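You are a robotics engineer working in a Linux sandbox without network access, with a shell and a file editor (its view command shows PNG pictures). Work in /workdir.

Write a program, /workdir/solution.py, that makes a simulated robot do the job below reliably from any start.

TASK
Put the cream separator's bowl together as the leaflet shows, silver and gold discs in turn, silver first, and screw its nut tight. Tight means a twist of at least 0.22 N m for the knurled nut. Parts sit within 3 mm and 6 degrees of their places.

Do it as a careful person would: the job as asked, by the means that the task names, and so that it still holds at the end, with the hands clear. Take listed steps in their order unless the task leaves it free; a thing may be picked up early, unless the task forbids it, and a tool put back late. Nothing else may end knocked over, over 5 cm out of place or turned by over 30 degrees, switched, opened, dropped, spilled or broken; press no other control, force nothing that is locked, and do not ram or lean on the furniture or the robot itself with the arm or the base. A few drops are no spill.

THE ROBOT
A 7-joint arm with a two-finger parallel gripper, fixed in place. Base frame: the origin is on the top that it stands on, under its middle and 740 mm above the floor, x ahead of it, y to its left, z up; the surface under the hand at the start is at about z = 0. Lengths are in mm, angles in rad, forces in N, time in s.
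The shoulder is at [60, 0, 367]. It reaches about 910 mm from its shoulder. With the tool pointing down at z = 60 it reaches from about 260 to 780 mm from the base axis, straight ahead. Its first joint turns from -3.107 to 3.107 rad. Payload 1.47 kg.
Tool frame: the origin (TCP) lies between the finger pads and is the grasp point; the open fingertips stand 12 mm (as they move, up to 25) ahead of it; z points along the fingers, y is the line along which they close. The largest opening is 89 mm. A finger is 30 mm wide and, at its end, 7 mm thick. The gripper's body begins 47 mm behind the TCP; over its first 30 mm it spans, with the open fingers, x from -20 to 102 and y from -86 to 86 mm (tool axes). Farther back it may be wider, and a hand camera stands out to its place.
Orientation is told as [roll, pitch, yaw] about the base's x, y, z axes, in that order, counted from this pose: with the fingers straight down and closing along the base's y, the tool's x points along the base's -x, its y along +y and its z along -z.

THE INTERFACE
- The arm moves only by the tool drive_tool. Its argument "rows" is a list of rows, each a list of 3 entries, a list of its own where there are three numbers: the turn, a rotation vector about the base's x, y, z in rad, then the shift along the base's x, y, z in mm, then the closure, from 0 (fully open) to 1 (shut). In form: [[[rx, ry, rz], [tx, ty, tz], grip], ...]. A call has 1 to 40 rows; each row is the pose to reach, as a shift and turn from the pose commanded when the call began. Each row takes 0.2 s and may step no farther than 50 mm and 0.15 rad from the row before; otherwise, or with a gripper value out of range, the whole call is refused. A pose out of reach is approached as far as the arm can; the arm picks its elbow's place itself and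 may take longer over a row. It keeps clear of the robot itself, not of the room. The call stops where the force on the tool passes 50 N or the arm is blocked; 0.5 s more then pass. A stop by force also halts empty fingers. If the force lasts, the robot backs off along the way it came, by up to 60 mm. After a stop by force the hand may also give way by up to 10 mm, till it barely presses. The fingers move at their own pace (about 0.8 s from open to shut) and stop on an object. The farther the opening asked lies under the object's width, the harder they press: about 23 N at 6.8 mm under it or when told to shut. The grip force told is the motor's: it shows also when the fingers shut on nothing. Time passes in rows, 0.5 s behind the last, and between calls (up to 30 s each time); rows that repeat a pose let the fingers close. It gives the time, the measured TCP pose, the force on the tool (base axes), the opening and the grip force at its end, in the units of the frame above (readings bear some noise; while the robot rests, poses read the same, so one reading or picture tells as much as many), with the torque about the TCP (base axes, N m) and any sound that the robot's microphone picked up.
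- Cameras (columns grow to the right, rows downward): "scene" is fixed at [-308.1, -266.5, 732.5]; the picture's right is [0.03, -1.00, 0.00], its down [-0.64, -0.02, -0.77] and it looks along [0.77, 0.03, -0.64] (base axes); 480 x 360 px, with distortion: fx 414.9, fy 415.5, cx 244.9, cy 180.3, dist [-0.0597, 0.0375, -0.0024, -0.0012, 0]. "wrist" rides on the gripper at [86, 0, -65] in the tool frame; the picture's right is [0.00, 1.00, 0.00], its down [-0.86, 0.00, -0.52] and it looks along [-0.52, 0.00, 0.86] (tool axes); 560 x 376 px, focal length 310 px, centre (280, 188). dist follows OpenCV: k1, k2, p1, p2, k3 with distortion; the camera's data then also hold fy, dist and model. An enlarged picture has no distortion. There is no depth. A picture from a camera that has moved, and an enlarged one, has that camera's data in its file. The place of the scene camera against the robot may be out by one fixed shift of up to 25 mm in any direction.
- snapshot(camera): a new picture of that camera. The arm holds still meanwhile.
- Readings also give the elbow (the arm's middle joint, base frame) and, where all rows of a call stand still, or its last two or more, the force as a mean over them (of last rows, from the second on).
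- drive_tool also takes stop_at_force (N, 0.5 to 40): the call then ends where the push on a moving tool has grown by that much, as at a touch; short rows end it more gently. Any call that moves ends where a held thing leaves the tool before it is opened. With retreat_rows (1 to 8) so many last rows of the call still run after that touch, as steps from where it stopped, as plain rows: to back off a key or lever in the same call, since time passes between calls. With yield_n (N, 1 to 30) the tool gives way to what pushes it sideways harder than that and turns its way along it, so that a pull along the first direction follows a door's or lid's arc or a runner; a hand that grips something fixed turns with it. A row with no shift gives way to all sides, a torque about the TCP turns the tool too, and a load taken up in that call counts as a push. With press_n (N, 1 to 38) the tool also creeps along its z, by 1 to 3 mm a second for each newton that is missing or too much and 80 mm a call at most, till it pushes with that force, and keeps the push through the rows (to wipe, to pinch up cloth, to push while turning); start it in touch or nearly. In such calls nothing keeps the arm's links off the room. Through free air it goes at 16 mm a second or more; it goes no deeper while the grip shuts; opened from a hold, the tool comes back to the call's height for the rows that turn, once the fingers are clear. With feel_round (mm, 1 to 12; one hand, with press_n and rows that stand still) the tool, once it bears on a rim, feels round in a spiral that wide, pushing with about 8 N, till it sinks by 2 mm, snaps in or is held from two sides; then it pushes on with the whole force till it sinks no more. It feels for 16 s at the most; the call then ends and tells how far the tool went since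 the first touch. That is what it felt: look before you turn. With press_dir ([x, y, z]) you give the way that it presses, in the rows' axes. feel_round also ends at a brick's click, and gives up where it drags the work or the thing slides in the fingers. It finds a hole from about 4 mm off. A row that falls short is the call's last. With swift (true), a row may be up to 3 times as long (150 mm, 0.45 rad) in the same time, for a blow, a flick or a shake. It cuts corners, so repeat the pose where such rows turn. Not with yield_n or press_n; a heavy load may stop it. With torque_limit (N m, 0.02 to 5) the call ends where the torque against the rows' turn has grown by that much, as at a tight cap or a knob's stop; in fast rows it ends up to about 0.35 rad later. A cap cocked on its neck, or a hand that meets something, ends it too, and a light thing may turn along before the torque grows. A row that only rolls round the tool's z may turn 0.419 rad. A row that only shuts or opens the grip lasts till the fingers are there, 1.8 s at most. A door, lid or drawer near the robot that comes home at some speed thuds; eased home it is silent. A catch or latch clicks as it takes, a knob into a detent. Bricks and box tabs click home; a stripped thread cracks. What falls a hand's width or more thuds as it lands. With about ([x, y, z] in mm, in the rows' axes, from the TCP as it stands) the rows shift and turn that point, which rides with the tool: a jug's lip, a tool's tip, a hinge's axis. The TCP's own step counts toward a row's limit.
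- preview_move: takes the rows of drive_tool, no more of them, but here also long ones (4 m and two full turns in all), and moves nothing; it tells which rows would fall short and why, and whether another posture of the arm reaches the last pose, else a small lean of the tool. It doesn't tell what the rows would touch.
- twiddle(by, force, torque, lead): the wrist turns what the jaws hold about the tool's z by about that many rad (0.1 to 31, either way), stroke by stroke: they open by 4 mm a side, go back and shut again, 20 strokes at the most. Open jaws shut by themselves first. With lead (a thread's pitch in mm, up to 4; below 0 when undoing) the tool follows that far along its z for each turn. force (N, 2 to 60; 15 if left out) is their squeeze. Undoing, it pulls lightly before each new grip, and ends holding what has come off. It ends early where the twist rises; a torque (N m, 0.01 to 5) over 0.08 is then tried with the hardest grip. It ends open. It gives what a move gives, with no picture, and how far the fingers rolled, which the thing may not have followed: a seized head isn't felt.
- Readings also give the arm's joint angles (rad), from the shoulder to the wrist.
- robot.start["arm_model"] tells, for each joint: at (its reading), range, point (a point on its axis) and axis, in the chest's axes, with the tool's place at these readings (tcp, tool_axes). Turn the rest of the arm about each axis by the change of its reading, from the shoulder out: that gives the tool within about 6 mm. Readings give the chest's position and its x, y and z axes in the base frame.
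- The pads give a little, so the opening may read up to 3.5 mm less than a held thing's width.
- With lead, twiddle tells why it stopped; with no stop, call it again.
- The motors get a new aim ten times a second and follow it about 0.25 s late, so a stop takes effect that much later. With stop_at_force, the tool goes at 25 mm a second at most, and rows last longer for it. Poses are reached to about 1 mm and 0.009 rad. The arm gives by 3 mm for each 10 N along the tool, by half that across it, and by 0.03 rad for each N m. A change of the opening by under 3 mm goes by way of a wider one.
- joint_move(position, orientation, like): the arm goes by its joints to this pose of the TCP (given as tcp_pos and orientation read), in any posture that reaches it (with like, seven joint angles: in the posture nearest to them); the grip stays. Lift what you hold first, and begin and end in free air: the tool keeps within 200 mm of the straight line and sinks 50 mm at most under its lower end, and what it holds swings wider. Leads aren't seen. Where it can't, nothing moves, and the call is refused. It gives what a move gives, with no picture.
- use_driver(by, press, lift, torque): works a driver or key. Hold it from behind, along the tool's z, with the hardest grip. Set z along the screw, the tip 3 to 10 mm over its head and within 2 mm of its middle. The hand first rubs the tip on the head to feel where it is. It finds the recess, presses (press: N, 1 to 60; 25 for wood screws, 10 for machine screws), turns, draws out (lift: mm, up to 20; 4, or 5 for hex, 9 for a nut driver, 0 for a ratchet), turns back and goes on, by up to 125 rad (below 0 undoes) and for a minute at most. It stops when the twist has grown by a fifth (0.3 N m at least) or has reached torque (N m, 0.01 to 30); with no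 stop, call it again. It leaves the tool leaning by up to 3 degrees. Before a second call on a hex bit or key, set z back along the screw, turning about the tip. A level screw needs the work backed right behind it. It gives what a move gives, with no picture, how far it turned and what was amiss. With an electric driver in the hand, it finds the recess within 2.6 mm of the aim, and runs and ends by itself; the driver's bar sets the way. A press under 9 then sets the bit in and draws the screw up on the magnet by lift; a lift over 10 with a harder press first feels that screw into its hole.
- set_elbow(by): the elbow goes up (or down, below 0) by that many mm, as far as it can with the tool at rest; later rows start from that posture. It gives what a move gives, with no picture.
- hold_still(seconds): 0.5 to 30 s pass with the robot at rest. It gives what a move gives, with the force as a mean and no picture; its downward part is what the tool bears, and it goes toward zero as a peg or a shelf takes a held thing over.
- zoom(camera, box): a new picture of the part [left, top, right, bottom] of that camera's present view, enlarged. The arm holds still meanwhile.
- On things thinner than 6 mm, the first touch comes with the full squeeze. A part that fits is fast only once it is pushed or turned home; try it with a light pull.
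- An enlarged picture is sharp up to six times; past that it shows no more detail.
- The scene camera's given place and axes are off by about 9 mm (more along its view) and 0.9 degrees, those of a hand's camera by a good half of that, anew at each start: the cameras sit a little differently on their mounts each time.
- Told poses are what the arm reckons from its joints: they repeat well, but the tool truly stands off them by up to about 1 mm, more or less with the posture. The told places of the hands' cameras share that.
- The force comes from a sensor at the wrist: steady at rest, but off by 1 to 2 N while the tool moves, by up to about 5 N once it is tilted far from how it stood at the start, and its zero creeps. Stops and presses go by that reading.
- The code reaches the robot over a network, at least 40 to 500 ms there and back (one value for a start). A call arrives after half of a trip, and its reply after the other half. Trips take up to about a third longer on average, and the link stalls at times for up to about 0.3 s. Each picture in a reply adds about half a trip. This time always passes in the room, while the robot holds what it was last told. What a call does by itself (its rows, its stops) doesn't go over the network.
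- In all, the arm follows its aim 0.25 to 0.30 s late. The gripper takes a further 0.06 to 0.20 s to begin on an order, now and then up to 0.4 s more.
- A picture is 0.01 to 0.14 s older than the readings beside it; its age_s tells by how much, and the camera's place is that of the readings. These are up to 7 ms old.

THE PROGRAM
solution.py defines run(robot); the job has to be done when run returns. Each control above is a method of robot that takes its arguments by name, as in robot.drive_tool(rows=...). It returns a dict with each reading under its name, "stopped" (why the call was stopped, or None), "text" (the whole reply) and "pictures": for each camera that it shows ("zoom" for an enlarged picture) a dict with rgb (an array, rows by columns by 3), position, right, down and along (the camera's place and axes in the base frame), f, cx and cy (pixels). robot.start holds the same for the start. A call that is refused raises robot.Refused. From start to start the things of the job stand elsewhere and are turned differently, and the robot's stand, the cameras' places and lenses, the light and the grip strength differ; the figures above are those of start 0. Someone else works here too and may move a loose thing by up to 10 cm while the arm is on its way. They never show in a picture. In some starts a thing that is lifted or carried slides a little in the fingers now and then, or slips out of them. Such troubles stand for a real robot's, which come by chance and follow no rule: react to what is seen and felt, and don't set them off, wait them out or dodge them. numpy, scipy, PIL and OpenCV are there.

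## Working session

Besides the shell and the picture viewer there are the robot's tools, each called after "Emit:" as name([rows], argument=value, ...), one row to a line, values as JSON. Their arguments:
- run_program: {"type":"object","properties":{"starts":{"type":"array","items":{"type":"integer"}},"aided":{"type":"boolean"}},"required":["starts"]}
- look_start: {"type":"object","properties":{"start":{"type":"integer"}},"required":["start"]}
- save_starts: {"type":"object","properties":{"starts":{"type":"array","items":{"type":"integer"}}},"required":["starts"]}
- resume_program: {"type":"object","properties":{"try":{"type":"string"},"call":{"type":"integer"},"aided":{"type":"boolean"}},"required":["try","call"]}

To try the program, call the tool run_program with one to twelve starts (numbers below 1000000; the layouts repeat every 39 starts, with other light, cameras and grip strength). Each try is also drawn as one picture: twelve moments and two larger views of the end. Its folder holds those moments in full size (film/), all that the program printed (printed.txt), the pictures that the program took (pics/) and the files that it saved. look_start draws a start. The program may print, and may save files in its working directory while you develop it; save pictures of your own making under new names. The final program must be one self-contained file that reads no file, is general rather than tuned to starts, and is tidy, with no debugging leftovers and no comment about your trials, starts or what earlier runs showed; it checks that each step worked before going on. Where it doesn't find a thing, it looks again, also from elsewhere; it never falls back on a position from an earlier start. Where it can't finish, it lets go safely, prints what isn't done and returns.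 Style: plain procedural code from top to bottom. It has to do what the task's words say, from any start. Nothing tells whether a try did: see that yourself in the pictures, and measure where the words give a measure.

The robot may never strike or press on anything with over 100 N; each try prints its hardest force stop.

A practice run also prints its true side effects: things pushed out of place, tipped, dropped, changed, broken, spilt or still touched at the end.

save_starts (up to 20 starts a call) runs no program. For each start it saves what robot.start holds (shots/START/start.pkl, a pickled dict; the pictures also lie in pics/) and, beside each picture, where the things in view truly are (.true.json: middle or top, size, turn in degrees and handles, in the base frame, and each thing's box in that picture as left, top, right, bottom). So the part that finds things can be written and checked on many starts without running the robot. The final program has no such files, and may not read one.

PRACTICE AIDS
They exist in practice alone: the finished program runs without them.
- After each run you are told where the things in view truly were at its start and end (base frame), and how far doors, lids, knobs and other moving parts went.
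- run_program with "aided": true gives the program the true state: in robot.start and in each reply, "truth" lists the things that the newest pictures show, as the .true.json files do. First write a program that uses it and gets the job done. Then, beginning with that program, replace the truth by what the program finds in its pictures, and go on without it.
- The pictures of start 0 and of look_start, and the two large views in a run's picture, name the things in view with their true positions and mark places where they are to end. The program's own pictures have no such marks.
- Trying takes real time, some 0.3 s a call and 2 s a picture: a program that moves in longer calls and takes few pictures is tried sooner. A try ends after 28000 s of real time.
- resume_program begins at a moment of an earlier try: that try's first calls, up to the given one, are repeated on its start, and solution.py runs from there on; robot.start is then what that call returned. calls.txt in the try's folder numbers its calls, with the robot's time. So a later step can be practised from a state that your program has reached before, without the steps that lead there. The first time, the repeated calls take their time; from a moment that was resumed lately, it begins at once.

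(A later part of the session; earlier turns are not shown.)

```bash
cd /workdir && wc -l src/*.py my/dev.py && cat src/00_head.py src/10_see.py
```

```text
   96 src/00_head.py
  270 src/10_see.py
  108 src/15_tumbled.py
  153 src/20_arm.py
  174 src/30_move.py
  271 src/40_find.py
  423 src/50_job.py
   29 my/dev.py
 1524 total
"""Assemble the cream separator's bowl: ring, distributor, ten discs, necked disc, hood, nut.

Every part is a solid of revolution. It is found by fitting its circles to the edges in the hand
camera's pictures, measured again in the fingers beside the spindle, lowered by feel and checked
where it sits. Lengths are in mm, angles in rad.
"""
from itertools import product
from types import SimpleNamespace as Record

import cv2
import numpy as np
from scipy.optimize import least_squares, minimize
from scipy.spatial import ConvexHull
from scipy.spatial.transform import Rotation

UP = np.array([0.0, 0.0, 1.0])

# Shapes, as (radius, height over the foot): "body" is the outer profile, "edges" and "under" are the circles
# that show as edges from above and from below, "creases" show from aside, and on "skin" the colour is read.
DISC = dict(body=[(30, 0), (30, 2), (15.3, 16.4), (11.4, 16.5)], edges=[(30, 1.6), (15.3, 16.4), (11.4, 16.4)],
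            under=[(30, 0.4), (17, 14.4), (11.4, 15)], creases=[], skin=(23, 8.9), rests=24.2)
SHAPES = {
    "base": Record(body=[(39.5, 26), (39.5, 33), (32.4, 33.1), (32.4, 39), (31, 41), (7, 41.1), (7, 123), (5.4, 125)],
                   edges=[(39.3, 32.8), (5.6, 125)], skin=(47, 25), rests=0, colour="wood"),
    "ring": Record(body=[(38.5, 0), (38.5, 0.1)], edges=[(38.5, 2.4), (33.7, 2.4)], under=[(38.5, 1.6), (33.7, 1.6)],
                   creases=[], skin=(36.1, 4.2), rests=12, colour="red"),
    "distributor": Record(body=[(26, 0), (26, 3), (13.5, 16), (10.8, 16.1), (10.8, 59), (9.2, 62), (7.5, 62.1)],
                          edges=[(26, 2.5), (10.8, 59), (7.5, 62)], under=[(26, 0.5), (10.8, 59)],
                          creases=[(13.5, 16)], skin=(20, 9.3), rests=0, colour="grey"),
    "silver disc": Record(colour="grey", **DISC),
    "gold disc": Record(colour="gold", **DISC),
    "necked disc": Record(body=[(30, 0), (30, 2), (14.5, 17), (14.5, 33), (13.5, 34), (11.5, 34.1)],
                          edges=[(30, 1.6), (14.3, 33.2), (11.5, 34)], under=[(30, 0.4), (11.5, 17)],
                          creases=[(14.5, 17)], skin=(23, 8.9), rests=0, colour="blue"),
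    "hood": Record(body=[(36.6, 0), (36, 44), (18.6, 63), (18.6, 80), (17.6, 81), (7.6, 81.1)],
                   edges=[(36.6, 1), (18.3, 80.5), (7.6, 81)], under=[(36.6, 0.3), (33, 0), (33, 43)],
                   creases=[(36, 43), (18.6, 63)], skin=(13, 81), rests=0, colour="grey"),
    "nut": Record(body=[(6.8, -0.1), (16.8, 0), (16.8, 13), (16, 14), (6.8, 14.1)], edges=[(16.3, 13.7), (6.8, 14)],
                  under=[(16.3, -0.1), (6.8, -0.1), (16.8, 13)], creases=[(16.8, 0.5)], skin=(11.5, 14), rests=0, colour="gold"),
}
TWO_FACED = ("ring", "nut")
PLAIN_DISCS = ("silver disc", "gold disc")
ASSEMBLY = ["ring", "distributor", *PLAIN_DISCS * 5, "necked disc", "hood", "nut"]
SEATS = [33, 41] + [44 + 3.5 * k for k in range(11)] + [37, 118]
SPINDLE_TOP = 125.0
EDGE_FLOOR = 0.025

# The bench is mapped on a grid of square cells.
WORKSPACE = np.array([[-100.0, -750.0], [1050.0, 1000.0]])
CELL = 2.5
GROUND = np.dstack(np.meshgrid(*[np.arange(low, high, CELL) for low, high in WORKSPACE.T], 0.0)).astype(np.float32)

# The robot. Obstacles are boxes: x, y, two half widths, yaw, a radius that pads them, and their top.
SHOULDER = np.array([60.0, 0.0])
PLATE, PLATE_TOP = np.array([[-140.0, -125.0], [147.0, 215.0]]), 100.0
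ROBOT_BOXES = [[*PLATE.mean(0), *np.ptp(PLATE, axis=0) / 2, 0, 0, PLATE_TOP],
               [*SHOULDER, 0, 0, 0, 70, 330], [-100, 170, 0, 0, 0, 35, 1200]]
FINGERS_DOWN = np.diag([-1.0, 1.0, -1.0])
CAMERA = np.array([86.0, 0.0, -65.0])
CAMERA_DOWN = 0.54  # the hand's tilt at which its camera looks straight down
MOUNT_SPREAD = np.array([5.0, 5.0, 5.0, 0.01, 0.01, 0.01])
WIDEST = 89.0
HAND_TILTS = np.array([-0.78, 1.2])  # farther than this the hand meets the bench
AZIMUTHS = np.radians(np.arange(-175, 180, 10))
TRAVEL_HEIGHT = 190.0  # of the hand's lowest point
CARRY_HEIGHT = 142.0  # of the held part's lowest point
UNREACHABLE = 100.0

# Grasps for the way onto the spindle. The point of the part's axis at "level" over its foot comes to lie at
# x and y in the tool's axes, "depth" behind the fingertips. The hand leans by "tilt", so that the spindle passes
# between its body and its camera. The part is let go "falls" above its seat.
LEAN = 0.66
DISC_GRASP = Record(level=1, x=-6, ys=[0], depth=6, width=60, opening=76, release=72, tilt=LEAN, falls=7)
GRASPS = {
    "ring": Record(level=2, x=-8, ys=[-36, 36], depth=6, width=4, opening=22, release=14, tilt=LEAN, falls=14.5),
    "distributor": Record(level=50, x=0, ys=[0], depth=10, width=21.6, opening=48, release=40, tilt=LEAN, falls=0),
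    "silver disc": DISC_GRASP,
    "gold disc": DISC_GRASP,
    "necked disc": Record(level=30, x=-4, ys=[0], depth=7, width=29, opening=52, release=45, tilt=LEAN, falls=0),
    "hood": Record(level=76.5, x=-4, ys=[0], depth=7, width=37.2, opening=60, release=55, tilt=LEAN, falls=0),
    "nut": Record(level=9, x=0, ys=[0], depth=5.5, width=33.5, opening=55, release=50, tilt=0.0, falls=0),
}

# Where a part that lies awkwardly can be pinched, as (level, width, the level under which it is wider),
# and the most that it may lean when let go if it is to fall on its foot.
PINCHES = {
    "ring": [(2, 4, -np.inf)],
    "distributor": [(48, 21.6, 17), (1.5, 52, -np.inf)],
    "silver disc": [(1, 60, -np.inf)],
    "gold disc": [(1, 60, -np.inf)],
    "necked disc": [(31, 29, 17), (1, 60, -np.inf)],
    "hood": [(77, 37.2, 63), (32, 72, -np.inf)],
    "nut": [(7, 33.5, -np.inf)],
}
RIGHTS_ITSELF = {"ring": 1.0, "distributor": 0.6, "silver disc": 1.3, "gold disc": 1.3, "necked disc": 1.0,
                 "hood": 0.5, "nut": 0.7}


# ---------------------------------------------------------------- pictures

def turn(vector):
    return Rotation.from_rotvec(vector).as_matrix()


def unit(vector):
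    return vector / np.linalg.norm(vector, axis=-1, keepdims=True)


def make_view(picture, mount=np.zeros(6)):
    """A picture with its camera, corrected by the mount's shift and turn (camera axes)."""
    told = Rotation.from_matrix([picture["right"], picture["down"], picture["along"]]).as_matrix()
    rgb = np.asarray(picture["rgb"])[..., :3].astype(np.float32)
    view = Record(rgb=rgb, told=(np.array(picture["position"], float), told), dist=picture.get("dist"),
                  f=np.array([picture["f"], picture.get("fy") or picture["f"]]),
                  middle=np.array([picture["cx"], picture["cy"]]), clear=np.ones(rgb.shape[:2], np.float32),
                  soft=cv2.GaussianBlur(np.log(rgb + 25), (0, 0), 0.9))
    remount(view, mount)
    return view


def remount(view, mount):
    position, axes = view.told
    view.position = position + mount[:3] @ axes
    view.axes = turn(mount[3:]).T @ axes


def project(view, points):
    local = (points - view.position) @ view.axes.T
    xy = local[..., :2] / np.maximum(local[..., 2:], 5.0)
    if view.dist is not None:
        k1, k2, p1, p2 = view.dist[:4]
        x, y = np.clip(xy[..., 0], -2, 2), np.clip(xy[..., 1], -2, 2)
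        r2 = x * x + y * y
        grow = 1 + k1 * r2 + k2 * r2 * r2
        xy = np.stack([x * grow + 2 * p1 * x * y + p2 * (r2 + 2 * x * x),
                       y * grow + p1 * (r2 + 2 * y * y) + 2 * p2 * x * y], -1)
    return xy * view.f + view.middle


def ground_point(view, pixel, height):
    ray = np.r_[(np.asarray(pixel) - view.middle) / view.f, 1.0] @ view.axes
    return view.position + ray * (height - view.position[2]) / min(ray[2], -0.2)


def sample(image, pixels, border=cv2.BORDER_CONSTANT):
    grid = pixels.astype(np.float32)
    if grid.ndim == 2:
        return cv2.remap(image, grid[None], None, cv2.INTER_LINEAR, borderMode=border)[0]
    return cv2.remap(image, grid, None, cv2.INTER_LINEAR, borderMode=border)


def chroma(rgb):
    """Redness and blueness against green, whatever the brightness."""
    level = np.log(rgb + 6.0)
    return np.stack([level[..., 0] - level[..., 1], level[..., 2] - level[..., 1]], -1)


def bench_tint(view):
    """The chroma of the bench top, the commonest bright warm colour; other colours are judged against it."""
    rgb = view.rgb[view.clear > 0]
    tints = chroma(rgb)
    warm = (tints[:, 0] - tints[:, 1] > 0.08) & (rgb[:, 1] > np.percentile(rgb[:, 1], 35))
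    counts, red, blue = np.histogram2d(*tints[warm].T, bins=80, range=[(-0.4, 0.4), (-0.8, 0.0)])
    i, j = np.unravel_index(cv2.GaussianBlur(counts, (0, 0), 2).argmax(), counts.shape)
    return np.array([red[i], blue[j]]) + 0.005


def has_colour(tint, colour):
    red, blue = tint[..., 0], tint[..., 1]
    return {"grey": (blue > 0.03) & (blue < 0.55) & (np.abs(red) < 0.2),
            "gold": (blue < -0.3) & (red > 0.03) & (red < 0.45),
            "blue": (blue > 0.54) & (red < -0.25),
            "red": (red > 0.35) & (blue > -0.25),
            "wood": (red > 0.12) & (red < 0.5) & (blue < 0.0)}[colour]


# ---------------------------------------------------------------- finding round parts

def circle(radius, height, count, phase=0.0):
    angles = np.linspace(0, 2 * np.pi, count, endpoint=False) + phase
    return np.stack([radius * np.cos(angles), radius * np.sin(angles), np.full(count, float(height))], -1)


def frame_of(axis):
    """The shortest turn that takes the vertical to this axis."""
    side = np.cross(UP, axis)
    size = np.linalg.norm(side)
    return turn(side / size * np.arctan2(size, axis[2])) if size > 1e-6 else np.diag([1.0, axis[2], axis[2]])


def hidden_by(part, points, eye):
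    """Which of these points the part's wall hides from the eye."""
    frame = frame_of(part.axis)
    local = (points - part.foot) @ frame
    rays = unit((eye - part.foot) @ frame - local)
    body = np.array(SHAPES[part.kind].body) - [0.3, 0]
    (radii, lows), (widenings, rises) = body[:-1].T, np.diff(body, axis=0).T
    wall, slope = radii + (local[:, 2:] - lows) * widenings / rises, rays[:, 2:] * widenings / rises
    a, b, c = ((u[:, :2] * v[:, :2]).sum(1, keepdims=True) - less
               for u, v, less in ((rays, rays, slope ** 2), (local, rays, wall * slope), (local, local, wall ** 2)))
    meets = b * b > a * c
    distances = (np.multiply.outer([1, -1], np.sqrt(meets * (b * b - a * c))) - b) / (a + 1e-12)
    heights = local[:, 2:] + distances * rays[:, 2:] - lows
    return (meets & (distances > 0.8) & (heights >= 0) & (heights <= rises)).any((0, 2))


def circle_lines(circles):
    rings = [circle(radius, height, int(24 + 1.2 * radius)) for radius, height in circles]
    return [(ring, unit(np.cross(UP, ring))) for ring in rings]


def flank_lines(kind, eye):
    """The straight lines along which the part's wall turns away from an eye that is given in its axes."""
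    body, lines = np.array(SHAPES[kind].body), []
    for (radius, low), (widening, rise) in zip(body, np.diff(body, axis=0)):
        cosine = (radius + widening / rise * (eye[2] - low)) / (np.hypot(*eye[:2]) + 1e-6)
        if rise > 5 and abs(cosine) < 1:
            for angle in np.arctan2(eye[1], eye[0]) + np.arccos(cosine) * np.array([1, -1]):
                outward = np.array([np.cos(angle), np.sin(angle), 0])
                along, shares = widening * outward + rise * UP, np.linspace(0.1, 0.9, int(rise / 2.5) + 2)
                lines.append((radius * outward + low * UP + np.outer(shares, along), np.outer(shares > 0, unit(along))))
    return lines


def outline(view, part, others=(), circles=None):
    """The visible points of the part's edges with their tangents and line numbers, and the share that is visible.

    The edges are these circles, else those of an upright part, or all that a tumbled one shows.
    """
    shape, frame = SHAPES[part.kind], frame_of(part.axis)
    eye = (view.position - part.foot) @ frame
    if circles is None and getattr(part, "tumbled", False):
        lines = circle_lines(shape.edges + shape.creases if unit(eye)[2] > -0.25 else shape.under)
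        lines += flank_lines(part.kind, eye)
    else:
        lines = circle_lines(circles or shape.edges)
    points, tangents = (np.vstack(column) @ frame.T for column in zip(*lines))
    points += part.foot
    which = np.concatenate([np.full(len(line), k) for k, (line, _) in enumerate(lines)])
    seen = sample(view.clear, project(view, points)) > 0.99
    for body in (part, *others):
        seen &= ~hidden_by(body, points, view.position)
    return points[seen], tangents[seen], which[seen], seen.mean()


def find_edges(view, points, tangents, reach):
    """The best edge within reach (pixels) across each model point: its pixel, normal and strength."""
    pixels = project(view, points)
    along = unit(project(view, points + 0.05 * tangents) - pixels)
    normals = np.stack([along[:, 1], -along[:, 0]], -1)
    steps = np.arange(-np.ceil(reach) - 1, np.ceil(reach) + 1.1, 0.5)
    line = pixels[:, None] + steps[None, :, None] * normals[:, None]
    profile = sum(sample(view.soft, line + k * along[:, None], cv2.BORDER_REPLICATE) for k in (-1.5, 0, 1.5)) / 3
    slope = np.linalg.norm(profile[:, 2:] - profile[:, :-2], axis=-1)
    before, here, after = slope[:, :-2], slope[:, 1:-1], slope[:, 2:]
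    peaks = (here >= before) & (here > after)
    worth = peaks * np.sqrt(here) * np.exp(-0.7 * (steps[2:-2] / reach) ** 2)
    rows, best = np.arange(len(points)), worth.argmax(1)
    before, here, after = before[rows, best], here[rows, best], after[rows, best]
    offset = steps[2:-2][best] + 0.25 * (before - after) / np.minimum(before - 2 * here + after, -1e-6)
    return pixels + offset[:, None] * normals, normals, here * peaks[rows, best]


def fit_part(views, guess, freedom=(50, 50, 0.01, 1e-4), reaches=(4, 2.5, 1.2, 0.8), others=(), circles=None):
    """Move a guessed part till its edges lie on those of the pictures.

    freedom: how far it may plausibly be off in x, y, z and tilt; reaches: search widths in mm.
    The result's support is the share of its visible outline that the pictures confirm.
    """
    part = Record(**{**vars(guess), "support": 0.0, "shown": 0.0})
    spread, change = np.array([*freedom, freedom[3]], float), np.zeros(5)

    def frame(change):
        return frame_of(guess.axis) @ turn([change[3], change[4], 0])

    def misses(change):
        foot, axes = guess.foot + change[:3], frame(change)
        return np.concatenate([((project(view, foot + points @ axes.T) - pixels) * normals).sum(1)
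                               for view, points, pixels, normals in matches])

    for reach in reaches:
        matches, facts, shown = [], [], []
        for number, view in enumerate(views):
            points, tangents, which, share = outline(view, part, others, circles)
            shown.append(share)
            if len(points) >= 12:
                scale = view.f[0] / max((part.foot - view.position) @ view.axes[2], 30.0)
                pixels, normals, strength = find_edges(view, points, tangents, max(reach * scale, 1.5))
                matches.append((view, (points - part.foot) @ frame(change), pixels, normals))
                facts.append([strength > EDGE_FLOOR, which + 100 * number, np.full(len(which), scale)])
        part.shown = np.mean(shown)
        if not matches:
            return part
        firm, which, scale = np.hstack(facts)
        tolerance = np.maximum(0.25 * reach * scale, 0.4)
        for _ in range(4):
            miss = misses(change)
            slopes = np.stack([(misses(change + 1e-3 * e) - miss) * 1e3 for e in np.eye(5)], -1)
            weights = firm / (1 + (miss / tolerance) ** 2) / tolerance ** 2 / 4
            change -= np.linalg.solve((slopes.T * weights) @ slopes + np.diag(spread ** -2),
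                                      (slopes.T * weights) @ miss + change / spread ** 2)
        part.foot, part.axis = guess.foot + change[:3], frame(change) @ UP
    good = firm * (np.abs(misses(change)) < np.maximum(0.55 * reaches[-1] * scale, 0.9))
    part.support = float(np.mean([good[which == k].mean() for k in set(which) if (which == k).sum() > 5] or [0]))
    return part


def shows_colour(views, part, others=()):
    """Whether the pictures have the part's colour where the part would be."""
    points = part.foot + circle(*SHAPES[part.kind].skin, 48) @ frame_of(part.axis).T
    tints = []
    for view in views:
        pixels = project(view, points)
        seen = sample(view.clear, pixels) > 0.99
        for other in others:
            seen &= ~hidden_by(other, points, view.position)
        tints += list(chroma(sample(view.rgb, pixels))[seen] - view.tint)
    return len(tints) > 3 and bool(has_colour(np.median(tints, axis=0), SHAPES[part.kind].colour))


def roundness_maps(view, corner, size, cell, circles):
    """For each circle (radius, height), how well it fits the picture round each cell of a level grid."""
    x, y = np.meshgrid(corner[0] + cell * np.arange(size[0]), corner[1] + cell * np.arange(size[1]))
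    maps = []
    for radius, height in circles:
        pixels = project(view, np.stack([x, y, np.full(x.shape, height)], -1))
        level = sample(view.soft, pixels, cv2.BORDER_REPLICATE)
        gx, gy = (cv2.Sobel(level, cv2.CV_32F, i, 1 - i, scale=0.125) for i in (1, 0))
        xx, yy, xy = (gx * gx).sum(-1), (gy * gy).sum(-1), (gx * gy).sum(-1)
        weight = sample(view.clear, pixels) / (xx + yy + 0.03 ** 2)
        half = int(radius / cell) + 3
        u, v = np.meshgrid(*[np.arange(-half, half + 1.0)] * 2)
        band = np.exp(-(np.hypot(u, v) - radius / cell) ** 2)
        band /= band.sum() * np.maximum(u * u + v * v, 1)
        maps.append(cv2.filter2D((xx - yy) * weight, -1, band * (u * u - v * v), borderType=cv2.BORDER_CONSTANT)
                    + cv2.filter2D(2 * xy * weight, -1, band * 2 * u * v, borderType=cv2.BORDER_CONSTANT))
    return maps


def detect(view, kind, near=None, within=0.0, height=None, least=0.55):
    """The upright parts of this kind in the picture (or near a place), the surest first."""
    shape = SHAPES[kind]
    height = shape.rests if height is None else height
    rows, columns = view.clear.shape
    seen = np.array([ground_point(view, (u, v), height)[:2] for u in (0, columns) for v in (0, rows)])
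    low, high = np.maximum(seen.min(0), WORKSPACE[0]), np.minimum(seen.max(0), WORKSPACE[1])
    if near is not None:
        low, high = np.maximum(low, near[:2] - within - 45), np.minimum(high, near[:2] + within + 45)
    if (high - low).min() < 30:
        return []
    cell = float(np.clip(0.9 * (view.position[2] - height) / view.f[0], 0.8, 1.8))
    size = ((high - low) / cell).astype(int)
    score = np.mean(roundness_maps(view, low, size, cell, [(r, z + height) for r, z in shape.edges]), axis=0)
    peaks = np.argwhere((score == cv2.dilate(score, np.ones((15, 15)))) & (score > 0.3))
    found = []
    for row, column in sorted(peaks.tolist(), key=lambda p: -score[p[0], p[1]])[:24]:
        guess = Record(kind=kind, foot=np.r_[low + cell * np.array([column, row]), height], axis=UP)
        if near is not None and np.linalg.norm(guess.foot[:2] - near[:2]) > within:
            continue
        if not shows_colour([view], guess):
            continue
        part = fit_part([view], guess, (50, 50, 2, 1e-4), (2.5, 1.2, 0.8))
        part.score = (part.support + float(score[row, column])) / 2
        if part.score > least and part.shown > 0.4:
            found.append(part)
    return sorted(found, key=lambda part: -part.score)
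```

```bash
cd /workdir && cat src/15_tumbled.py src/20_arm.py src/30_move.py
```

```text
# ---------------------------------------------------------------- finding a part that has tumbled

def height_of(kind):
    return max(SHAPES[kind].body[-1][1], 4.0)


def radius_of(kind):
    return max(radius for radius, _ in SHAPES[kind].body)


def reach_of(kind):
    return np.hypot(radius_of(kind), height_of(kind) / 2)


def middle_of(part):
    return part.foot + height_of(part.kind) / 2 * part.axis


def surface_of(part):
    """Points round the corners of the part's profile."""
    return part.foot + np.vstack([circle(*corner, 24) for corner in SHAPES[part.kind].body]) @ frame_of(part.axis).T


def coloured(view, colour):
    """Where the picture has this colour."""
    return has_colour(chroma(cv2.GaussianBlur(view.rgb, (0, 0), 1)) - view.tint, colour) & (view.clear > 0)


def covered(view, blocks):
    """Where the picture shows any of these convex sets of points."""
    mask = np.zeros(view.clear.shape, np.uint8)
    for block in blocks:
        block = block[(block - view.position) @ view.axes[2] > 20]
        if len(block):
            cv2.fillConvexPoly(mask, cv2.convexHull(project(view, block).round().astype(np.int32)), 1)
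    return mask > 0


def edge_field(view, colour, place, cell, half):
    """The directions of the edges near this colour, as doubled angles, on a coarse square round a place."""
    step = cell * view.f[0] / ((place - view.position) @ view.axes[2])
    level = cv2.GaussianBlur(view.soft, (0, 0), 0.3 * step)
    gx, gy = (cv2.Sobel(level, cv2.CV_32F, i, 1 - i, scale=0.125 * step) for i in (1, 0))
    xx, yy, xy = (gx * gx).sum(-1), (gy * gy).sum(-1), (gx * gy).sum(-1)
    near = cv2.GaussianBlur(coloured(view, colour).astype(np.float32), (0, 0), 2 * step)
    field = np.dstack([xx - yy, 2 * xy]) * (np.clip(0.3 + 4 * near, 0, 1) * view.clear / (xx + yy + 0.05 ** 2))[..., None]
    corner = project(view, place) - half * step
    grid = corner + step * np.dstack(np.meshgrid(*[np.arange(2 * half + 1)] * 2))
    return sample(cv2.GaussianBlur(field, (0, 0), 0.9 * step), grid), corner, step


def pose_guesses(views, kind, place, known):
    """The likeliest poses of a part near a place, whichever way it lies."""
    size = int(reach_of(kind) / 1.2) + 2
    fields = [edge_field(view, SHAPES[kind].colour, place, 1.5, size + 42) for view in views]
    steps = np.arange(-44, 44.1, 2)
    middles = (place + np.stack(np.meshgrid(steps, steps, steps[8:-4]), -1)).reshape(-1, len(steps), 3)
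    taken = sum(np.linalg.norm(middles - middle_of(other), axis=-1) < 4.5 for other in known)
    lookups = [(project(view, middles) - corner) / step - size for view, (_, corner, step) in zip(views, fields)]
    ups = 1 - np.arange(0.5, 400) / 200
    rounds = np.arange(400) * np.pi * (3 - 5 ** 0.5)
    guesses = []
    for axis in np.c_[np.sqrt(1 - ups ** 2)[:, None] * np.c_[np.cos(rounds), np.sin(rounds)], ups]:
        part = Record(kind=kind, foot=place - height_of(kind) / 2 * axis, axis=axis, tumbled=True)
        score = -1.0 * (middles[..., 2] < place[2] - surface_of(part)[:, 2].min() - 4) - taken
        for view, (field, _, step), lookup in zip(views, fields, lookups):
            points, tangents, _, _ = outline(view, part)
            along = project(view, points + tangents) - project(view, points)
            columns, rows = np.clip(((project(view, points) - project(view, place)) / step).round() + size, 0, 2 * size).T
            template = np.zeros((2 * size + 1, 2 * size + 1, 2), np.float32)
            angles = 2 * np.arctan2(along[:, 0], -along[:, 1])
            template[rows.astype(int), columns.astype(int)] = np.c_[np.cos(angles), np.sin(angles)]
            fit = cv2.matchTemplate(field, template, cv2.TM_CCORR) / (template.any(-1).sum() + 30)
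            score += sample(fit, lookup) / len(views)
        part.foot, part.score = part.foot + middles.reshape(-1, 3)[score.argmax()] - place, score.max()
        guesses.append(part)
    distinct = []
    for part in sorted(guesses, key=lambda part: -part.score):
        if all(part.axis @ other.axis < 0.96 or np.linalg.norm(part.foot - other.foot) > 12 for other in distinct):
            distinct.append(part)
    return distinct[:12]


def settled(part):
    """Take a two-faced part as face up, and one that is all but upright or on the bench as being so."""
    if part.kind in TWO_FACED and part.axis[2] < 0:
        part.foot, part.axis = part.foot + height_of(part.kind) * part.axis, -part.axis
    if abs(part.axis[2]) > 0.997:
        part.axis = np.sign(part.axis[2]) * UP
    lowest, rests = surface_of(part)[:, 2].min(), SHAPES[part.kind].rests
    if part.axis[2] == 1 and abs(lowest - rests - 1) < 4:
        part.foot[2], part.tumbled = rests, False
    elif lowest < 4.5:
        part.foot[2] -= lowest
    return part


def tumbled_in(views, kind, place, others):
    """The part of this kind that the pictures show near a place, unless it is one of the others; or None."""
    known = [other for other in others if other.kind == kind]
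    fits = [fit_part(views, guess, (20, 20, 20, 0.5), (5, 3, 2, 1.5), others)
            for guess in pose_guesses(views, kind, place, known)]
    fits = [part for part in fits if part.shown > 0.3 and surface_of(part)[:, 2].min() > -5
            and shows_colour(views, part, others)
            and all(np.linalg.norm(middle_of(part) - middle_of(other)) > 5 for other in known)]
    return max(fits, key=lambda part: part.support, default=None)


# ---------------------------------------------------------------- the arm

def wrapped(angle):
    return (angle + np.pi) % (2 * np.pi) - np.pi


def heading_of(point):
    return np.arctan2(point[..., 1] - SHOULDER[1], point[..., 0] - SHOULDER[0])


def hand_axes(azimuth, tilt):
    """The tool's axes with the camera toward this azimuth, and the wrist leaning away from it by tilt."""
    return turn(np.multiply.outer(azimuth - np.pi, UP)) @ turn([0, tilt, 0]) @ FINGERS_DOWN


def finger_tip(width):
    """How far the fingertips stand ahead of the TCP at this opening."""
    return np.interp(width, [0, 20, 34, 45, 60, 75, 89], [23.6, 24.4, 23.8, 22.8, 20.4, 16.6, 11.5])


def arm_model(start):
    model, chest = start["arm_model"], np.array(start["chest position"])
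    return Record(at=np.array(model["at"]), range=np.array(model["range"]), points=model["point"] + chest,
                  axes=unit(np.array(model["axis"])), tcp=model["tcp"] + chest,
                  tool=Rotation.from_matrix(np.transpose(model["tool_axes"])).as_matrix())


def arm_frames(arm, angles):
    """Joint points, joint axes, TCPs and tool axes for rows of joint angles."""
    rotation, shift, points, axes = np.tile(np.eye(3), (len(angles), 1, 1)), 0.0, [], []
    for point, axis, change in zip(arm.points, arm.axes, (angles - arm.at).T):
        points.append(rotation @ point + shift)
        axes.append(rotation @ axis)
        rotation = rotation @ turn(np.outer(change, axis))
        shift = points[-1] - rotation @ point
    return np.stack(points, 1), np.stack(axes, 1), rotation @ arm.tcp + shift, rotation @ arm.tool


def solve_arm(arm, tcps, tools):
    """Elbow-up joint angles for rows of tool poses, and by how much each falls short."""
    heading = heading_of(tcps)
    lean = tools[:, 0, 2] * np.cos(heading) + tools[:, 1, 2] * np.sin(heading)
    angles = np.tile([0, 0.6, 0, 2.1, 0, 0.0, 0], (len(tcps), 1))
    angles[:, 0], angles[:, 5] = heading, 0.9 - lean
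    angles[:, 6] = wrapped(heading - np.arctan2(tools[:, 1, 0], tools[:, 0, 0]))
    for step in range(50):
        points, axes, tcp, tool = arm_frames(arm, angles)
        miss = np.c_[(tcps - tcp) / 300, Rotation.from_matrix(tools @ tool.transpose(0, 2, 1)).as_rotvec()]
        slopes = np.concatenate([np.cross(axes, tcp[:, None] - points) / 300, axes], -1)
        beyond = angles - np.clip(angles, *(arm.range + [0.3, -0.3]).T)
        near_limit, swivel = 0.01 * (beyond != 0) * (step < 44), np.eye(7)[2] * 6e-4 * (step < 44)
        damping = (near_limit + swivel + 3e-4)[:, None] * np.eye(7)
        change = np.linalg.solve(slopes @ slopes.transpose(0, 2, 1) + damping, slopes @ miss[..., None]
                                 - (near_limit * beyond + swivel * angles)[..., None])[..., 0]
        change /= np.maximum(np.abs(change).max(1, keepdims=True) / 0.3, 1)
        angles = np.clip(angles + change, *(arm.range + [0.04, -0.04]).T)
    return angles, 300 * np.linalg.norm(miss, axis=1)


def hand_balls(width):
    """Balls (x, y, z, radius in tool axes) that fill the hand at this opening; the pads come first."""
    tip, side = finger_tip(width), width / 2
    half = [(x, side + 3.5, tip - back, 4.5) for x in (-11, 0, 11) for back in (4.5, 17, 30)]
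    half += [(0, side + 6, tip - 45, 14), (0, side + 19, tip - 60, 13), (0, side + 29, tip - 75, 14),
             (3, 26, -71, 25), (0, 20, -105, 34)]
    pairs = [(x, sign * y, z, radius) for x, y, z, radius in half for sign in (1, -1)]
    return np.array(pairs + [(3, 0, -70, 24), (-38, 0, -101, 25), (91, 0, -76, 26), (62, 0, -102, 15),
                             (0, 0, -150, 46), (0, 0, -200, 50)])


def boxes_of(part):
    """Round columns that cover a part."""
    radii, heights = np.array(SHAPES[part.kind].body).T
    levels = np.linspace(heights[0], heights[-1], 6 + 6 * (heights[-1] > 50))
    levels = np.unique(np.r_[heights[:-1], levels].round())
    radii = np.interp(levels, heights, radii)
    middles = part.foot + np.outer(levels, part.axis)
    return np.c_[middles[:, :2], np.zeros((len(levels), 3)), radii, middles[:, 2] + 1 + radii * np.hypot(*part.axis[:2])]


def obstacles(job, skip=()):
    standing = [part for part in job.parts + job.bowl if not any(part is other for other in skip)]
    return np.vstack([job.fixtures + job.rest] + [boxes_of(part) for part in standing])


def corner_gap(one, other):
    """The distance to a corner, from the distances to its two faces; below zero inside."""
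    return np.hypot(np.maximum(one, 0), np.maximum(other, 0)) + np.minimum(np.maximum(one, other), 0)


def beside(points, boxes):
    """The level distance from each point to each box."""
    x, y = points[..., None, 0] - boxes[:, 0], points[..., None, 1] - boxes[:, 1]
    cos, sin = np.cos(boxes[:, 4]), np.sin(boxes[:, 4])
    return corner_gap(np.abs(x * cos + y * sin) - boxes[:, 2], np.abs(y * cos - x * sin) - boxes[:, 3]) - boxes[:, 5]


def beyond_area(job, points):
    return (points[..., :2] @ job.area[:, :2].T + job.area[:, 2]).max(-1)


def before_leaflet(job, points):
    return sample(job.leaflet, (points[..., :2] - WORKSPACE[0]) / CELL, cv2.BORDER_REPLICATE)


def crowding(job, balls, radii, boxes, may_touch_bench=0):
    """For rows of balls, a cost for their nearness to things, and how deep they would go into one.

    The leaflet leans from its lower edge toward a wall. Over what lies beyond the known area a funnel is kept free.
    """
    height = balls[..., 2]
    near = (beside(balls.mean(1), boxes) < 260).any(0)
    things = corner_gap(beside(balls, boxes[near]), height[..., None] - boxes[near, 6])
    leaflet = 0.87 * (before_leaflet(job, balls) + 0.55 * np.minimum(height, 240))
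    bench = height + 30 * (np.arange(len(radii)) < may_touch_bench)
    funnel = np.minimum(65 + 0.6 * height, 200) - beyond_area(job, balls)
    room = (np.dstack([funnel, leaflet, bench, things]) - radii[:, None]).min(1)
    depth = np.maximum(-room[:, 1:].min(1), 0)
    return np.linalg.norm(np.maximum(22 - room, 0) ** 2, axis=1) / 50 + 15 * (room.min(1) < 0) + 6 * depth, depth


def hand_crowding(job, tcps, tools, width, boxes):
    hand = hand_balls(width)
    return crowding(job, tcps[:, None] + hand[:, :3] @ tools.transpose(0, 2, 1), hand[:, 3], boxes, may_touch_bench=18)


def rate_arm(job, tcps, tools, boxes):
    """Joint angles for rows of tool poses and a cost for each: reach, the forearm's room, limits, easy postures."""
    angles, short = solve_arm(job.arm, tcps, tools)
    points, share = arm_frames(job.arm, angles)[0], np.linspace(0, 1, 6)[:, None]
    forearm = points[:, None, 5] * (1 - share) + points[:, None, 3] * share
    margin = np.minimum(angles - job.arm.range[:, 0], job.arm.range[:, 1] - angles).min(1)
    cost = (UNREACHABLE * (short > 1) + short + crowding(job, forearm, np.full(6, 58), boxes)[0]
            + 20 * np.maximum(0.3 - margin, 0) + 6 * np.maximum(0.45 - angles[:, 5], 0)
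            + 6 * np.maximum(0.9 - angles[:, 3], 0) + 6 * np.maximum(-0.5 - angles[:, 1], 0)
            + 2 * np.abs(angles[:, 2]) + 0.3 * np.abs(angles[:, 6]))
    return angles, cost


def rate_poses(job, tcps, tools, width, skip=()):
    """Joint angles and the whole cost for rows of tool poses."""
    boxes = obstacles(job, skip)
    angles, cost = rate_arm(job, tcps, tools, boxes)
    return angles, cost + hand_crowding(job, tcps, tools, width, boxes)[0]


def overhead(tcps, tools):
    """These TCPs, raised or lowered till the hand is just above everything."""
    hand = hand_balls(45)
    lowest = (tools[..., 2, :] @ hand[:, :3].T - hand[:, 3]).min(-1)
    return tcps * [1, 1, 0] + np.multiply.outer(TRAVEL_HEIGHT - lowest, UP)


# ---------------------------------------------------------------- moving and looking

class Trouble(Exception):
    """A step that cannot be done."""


def order(job, control, **arguments):
    job.reading = getattr(job.robot, control)(**arguments)
    return job.reading


def pose_of(reading):
    """The TCP and the tool's axes."""
    return np.array(reading["tcp_pos"]), Rotation.from_euler("xyz", reading["orientation"]).as_matrix() @ FINGERS_DOWN


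def swing_between(before, after):
    return Rotation.from_matrix(after @ before.T).as_rotvec()


def drive(job, poses, step=40.0, **limits):
    """Go in straight lines through these (TCP, tool axes), step mm a row, and come to rest.

    Tells whether the hand got there.
    """
    path = [pose_of(job.reading)]
    for tcp, tool in poses:
        (last_tcp, last_tool), swing = path[-1], swing_between(path[-1][1], tool)
        count = int(max(np.linalg.norm(tcp - last_tcp) / step, np.linalg.norm(swing) / 0.13)) + 1
        path += [(last_tcp + share * (tcp - last_tcp), turn(share * swing) @ last_tool)
                 for share in np.arange(1, count + 1) / count]
    path = path[1:]
    while path:
        from_tcp, from_tool = pose_of(job.reading)
        rows = [[swing_between(from_tool, tool).tolist(), (tcp - from_tcp).tolist(), 1 - job.opening / WIDEST]
                for tcp, tool in path[:39]]
        rows = rows[:np.argmax([np.linalg.norm(row[0]) > 2.9 for row in rows] + [True])]
        reply = order(job, "drive_tool", rows=rows + rows[-1:], **limits)
        if reply["stopped"] or np.linalg.norm(reply["tcp_pos"] - path[len(rows) - 1][0]) > 8:
            return False
        path = path[len(rows):]
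    return True


def shift(job, by, step=40.0, **limits):
    """Move the hand by this much without turning it."""
    tcp, tool = pose_of(job.reading)
    return drive(job, [(tcp + by, tool)], step, **limits)


def rise(job):
    """Go straight up till the hand is above everything."""
    missing = overhead(*pose_of(job.reading))[2] - job.reading["tcp_pos"][2]
    if missing > 20:
        shift(job, missing * UP)


def set_fingers(job, opening):
    job.opening = float(opening)
    shift(job, np.zeros(3))


def swing_to(job, tcp, tool, angles):
    """Go by the joints, which also sets the arm's posture."""
    orientation = Rotation.from_matrix(tool @ FINGERS_DOWN).as_euler("xyz")
    reply = order(job, "joint_move", position=tcp.tolist(), orientation=orientation.tolist(), like=angles.tolist())
    return not reply["stopped"]


def arc_to(job, tcp, tool):
    """Go to this pose, keeping off the shoulder and turning about the vertical, so that a held part stays level."""
    from_tcp, from_tool = pose_of(job.reading)
    headings = np.unwrap([heading_of(from_tcp), heading_of(tcp)])
    radii = [np.linalg.norm(end[:2] - SHOULDER) for end in (from_tcp, tcp)]
    azimuths = headings + wrapped([np.arctan2(end[1, 0], end[0, 0]) for end in (from_tool, tool)] - headings)
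    spin = azimuths[1] - azimuths[0]
    rest = swing_between(from_tool, turn(-spin * UP) @ tool)
    count = int(max(np.linalg.norm(tcp - from_tcp) / 36, (abs(spin) + np.linalg.norm(rest)) / 0.12)) + 1
    poses = []
    for share in np.arange(1, count + 1) / count:
        point = from_tcp + share * (tcp - from_tcp)
        outward = point[:2] - SHOULDER
        point[:2] = SHOULDER + unit(outward) * max(np.linalg.norm(outward), min(*radii, 330))
        poses.append((point, turn(share * spin * UP) @ turn(share * rest) @ from_tool))
    return drive(job, poses)


def way_costs(job, starts, ends):
    """How crowded the hand gets at worst on each way by the joints from one posture to another."""
    _, _, tcps, tools = arm_frames(job.arm, np.linspace(starts, ends, 15).reshape(-1, 7))
    return hand_crowding(job, tcps, tools, WIDEST, obstacles(job))[0].reshape(15, -1).max(0)


def detour(job, angles):
    """A stop halfway, drawn in or raised, if the direct way to this posture would come near something."""
    here = np.array(job.reading["joint angles"])
    _, _, (tcp,), (tool,) = arm_frames(job.arm, (here + angles)[None] / 2)
    outward = np.r_[unit(tcp[:2] - SHOULDER), 0]
    tcps = np.array([tcp + out * outward + up * UP for out in (-240, -160, -80, 0, 80) for up in (0, 70, 140)])
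    stops, costs = rate_poses(job, tcps, np.tile(tool, (len(tcps), 1, 1)), WIDEST)
    costs += np.maximum(way_costs(job, here, stops), way_costs(job, stops, angles)) + effort(job, stops)
    best = np.argmin(costs)
    if costs[best] + 3 < way_costs(job, here, angles)[0]:
        print("   detour", tcps[best].round(), costs[best].round(1), way_costs(job, here, angles).round(1))  # DEBUG
    return [(tcps[best], tool, stops[best])] if costs[best] + 3 < way_costs(job, here, angles)[0] else []


def travel(job, tcp, tool, angles):
    """Take the hand to a pose above everything. Tells whether it got there."""
    rise(job)
    try:
        return all(swing_to(job, *stop) for stop in detour(job, angles) + [(tcp, tool, angles)])
    except job.robot.Refused:
        return arc_to(job, tcp, tool)


def box_round(job, point, span):
    """The part of the hand camera's present view that shows span mm round a point."""
    view = make_view(job.robot.start["pictures"]["wrist"], job.mount)
    (tcp, tool), (start_tcp, start_tool) = pose_of(job.reading), pose_of(job.robot.start)
    point = start_tcp + start_tool @ ((point - tcp) @ tool)
    size = np.array(view.clear.shape[::-1])
    half = np.minimum(view.f[0] * span / ((point - view.position) @ view.axes[2]) * size / size[1], size) / 2
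    middle = np.clip(project(view, point), half, size - half)
    return np.r_[middle - half, middle + half].tolist()


def look(job, point=None, span=110):
    """A picture from the hand's camera, enlarged round a point if one is given.

    The fingers and the robot's plate are marked as being in the way.
    """
    if point is None:
        picture = job.robot.snapshot(camera="wrist")["pictures"]["wrist"]
    else:
        picture = job.robot.zoom(camera="wrist", box=box_round(job, point, span))["pictures"]["zoom"]
    view = make_view(picture, job.mount)
    tcp, tool = pose_of(job.reading)
    tip, side = finger_tip(job.reading["grip_width"]), job.reading["grip_width"] / 2
    pad = [(x, side + y, tip - z) for x in (-16, 16) for y in (-0.5, 9) for z in (-1, 50)]
    link = [(x, side + y, tip - z) for x in (-12, 12) for y, z in ((5, 15), (14, 15), (45, 70), (0, 70))]
    blocks = [tcp + (np.array(block) * [1, sign, 1]) @ tool.T for block in (pad, link) for sign in (1, -1)]
    plate = [(x, y, z) for x in np.linspace(*PLATE[:, 0], 12) for y in np.linspace(*PLATE[:, 1], 12) for z in (70, PLATE_TOP)]
    view.in_the_way = blocks + [np.array(plate)]
    view.clear[:] = ~covered(view, view.in_the_way)
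    view.tint = bench_tint(view) if job.tint is None else job.tint
    return view


def effort(job, angles):
    """A small cost for the way from the present posture."""
    return 0.25 * np.abs(angles - job.reading["joint angles"]).sum(1)


def aim_camera(job, point, distance, tilt, side=None):
    """Turn the camera on a point from this far, with the hand at this tilt.

    side: the azimuth, counted from the arm's heading, that the camera should rather take.
    """
    tools = hand_axes(heading_of(point) + AZIMUTHS, tilt)
    tcps = point - tools @ (CAMERA + distance * np.array([-np.sin(CAMERA_DOWN), 0, np.cos(CAMERA_DOWN)]))
    angles, cost = rate_poses(job, tcps, tools, WIDEST)
    best = np.argmin(cost + (effort(job, angles) if side is None else 6 * np.abs(wrapped(AZIMUTHS - side))))
    travel(job, tcps[best], tools[best], angles[best])


def look_down(job, place, height, side=None):
    """A picture from straight above a place, or from as near to it as the arm can go."""
    outward = place[:2] - SHOULDER
    point = np.r_[SHOULDER + unit(outward) * np.clip(np.linalg.norm(outward), 240, 680), 0]
    aim_camera(job, point, height, CAMERA_DOWN, side)
    return look(job)
```

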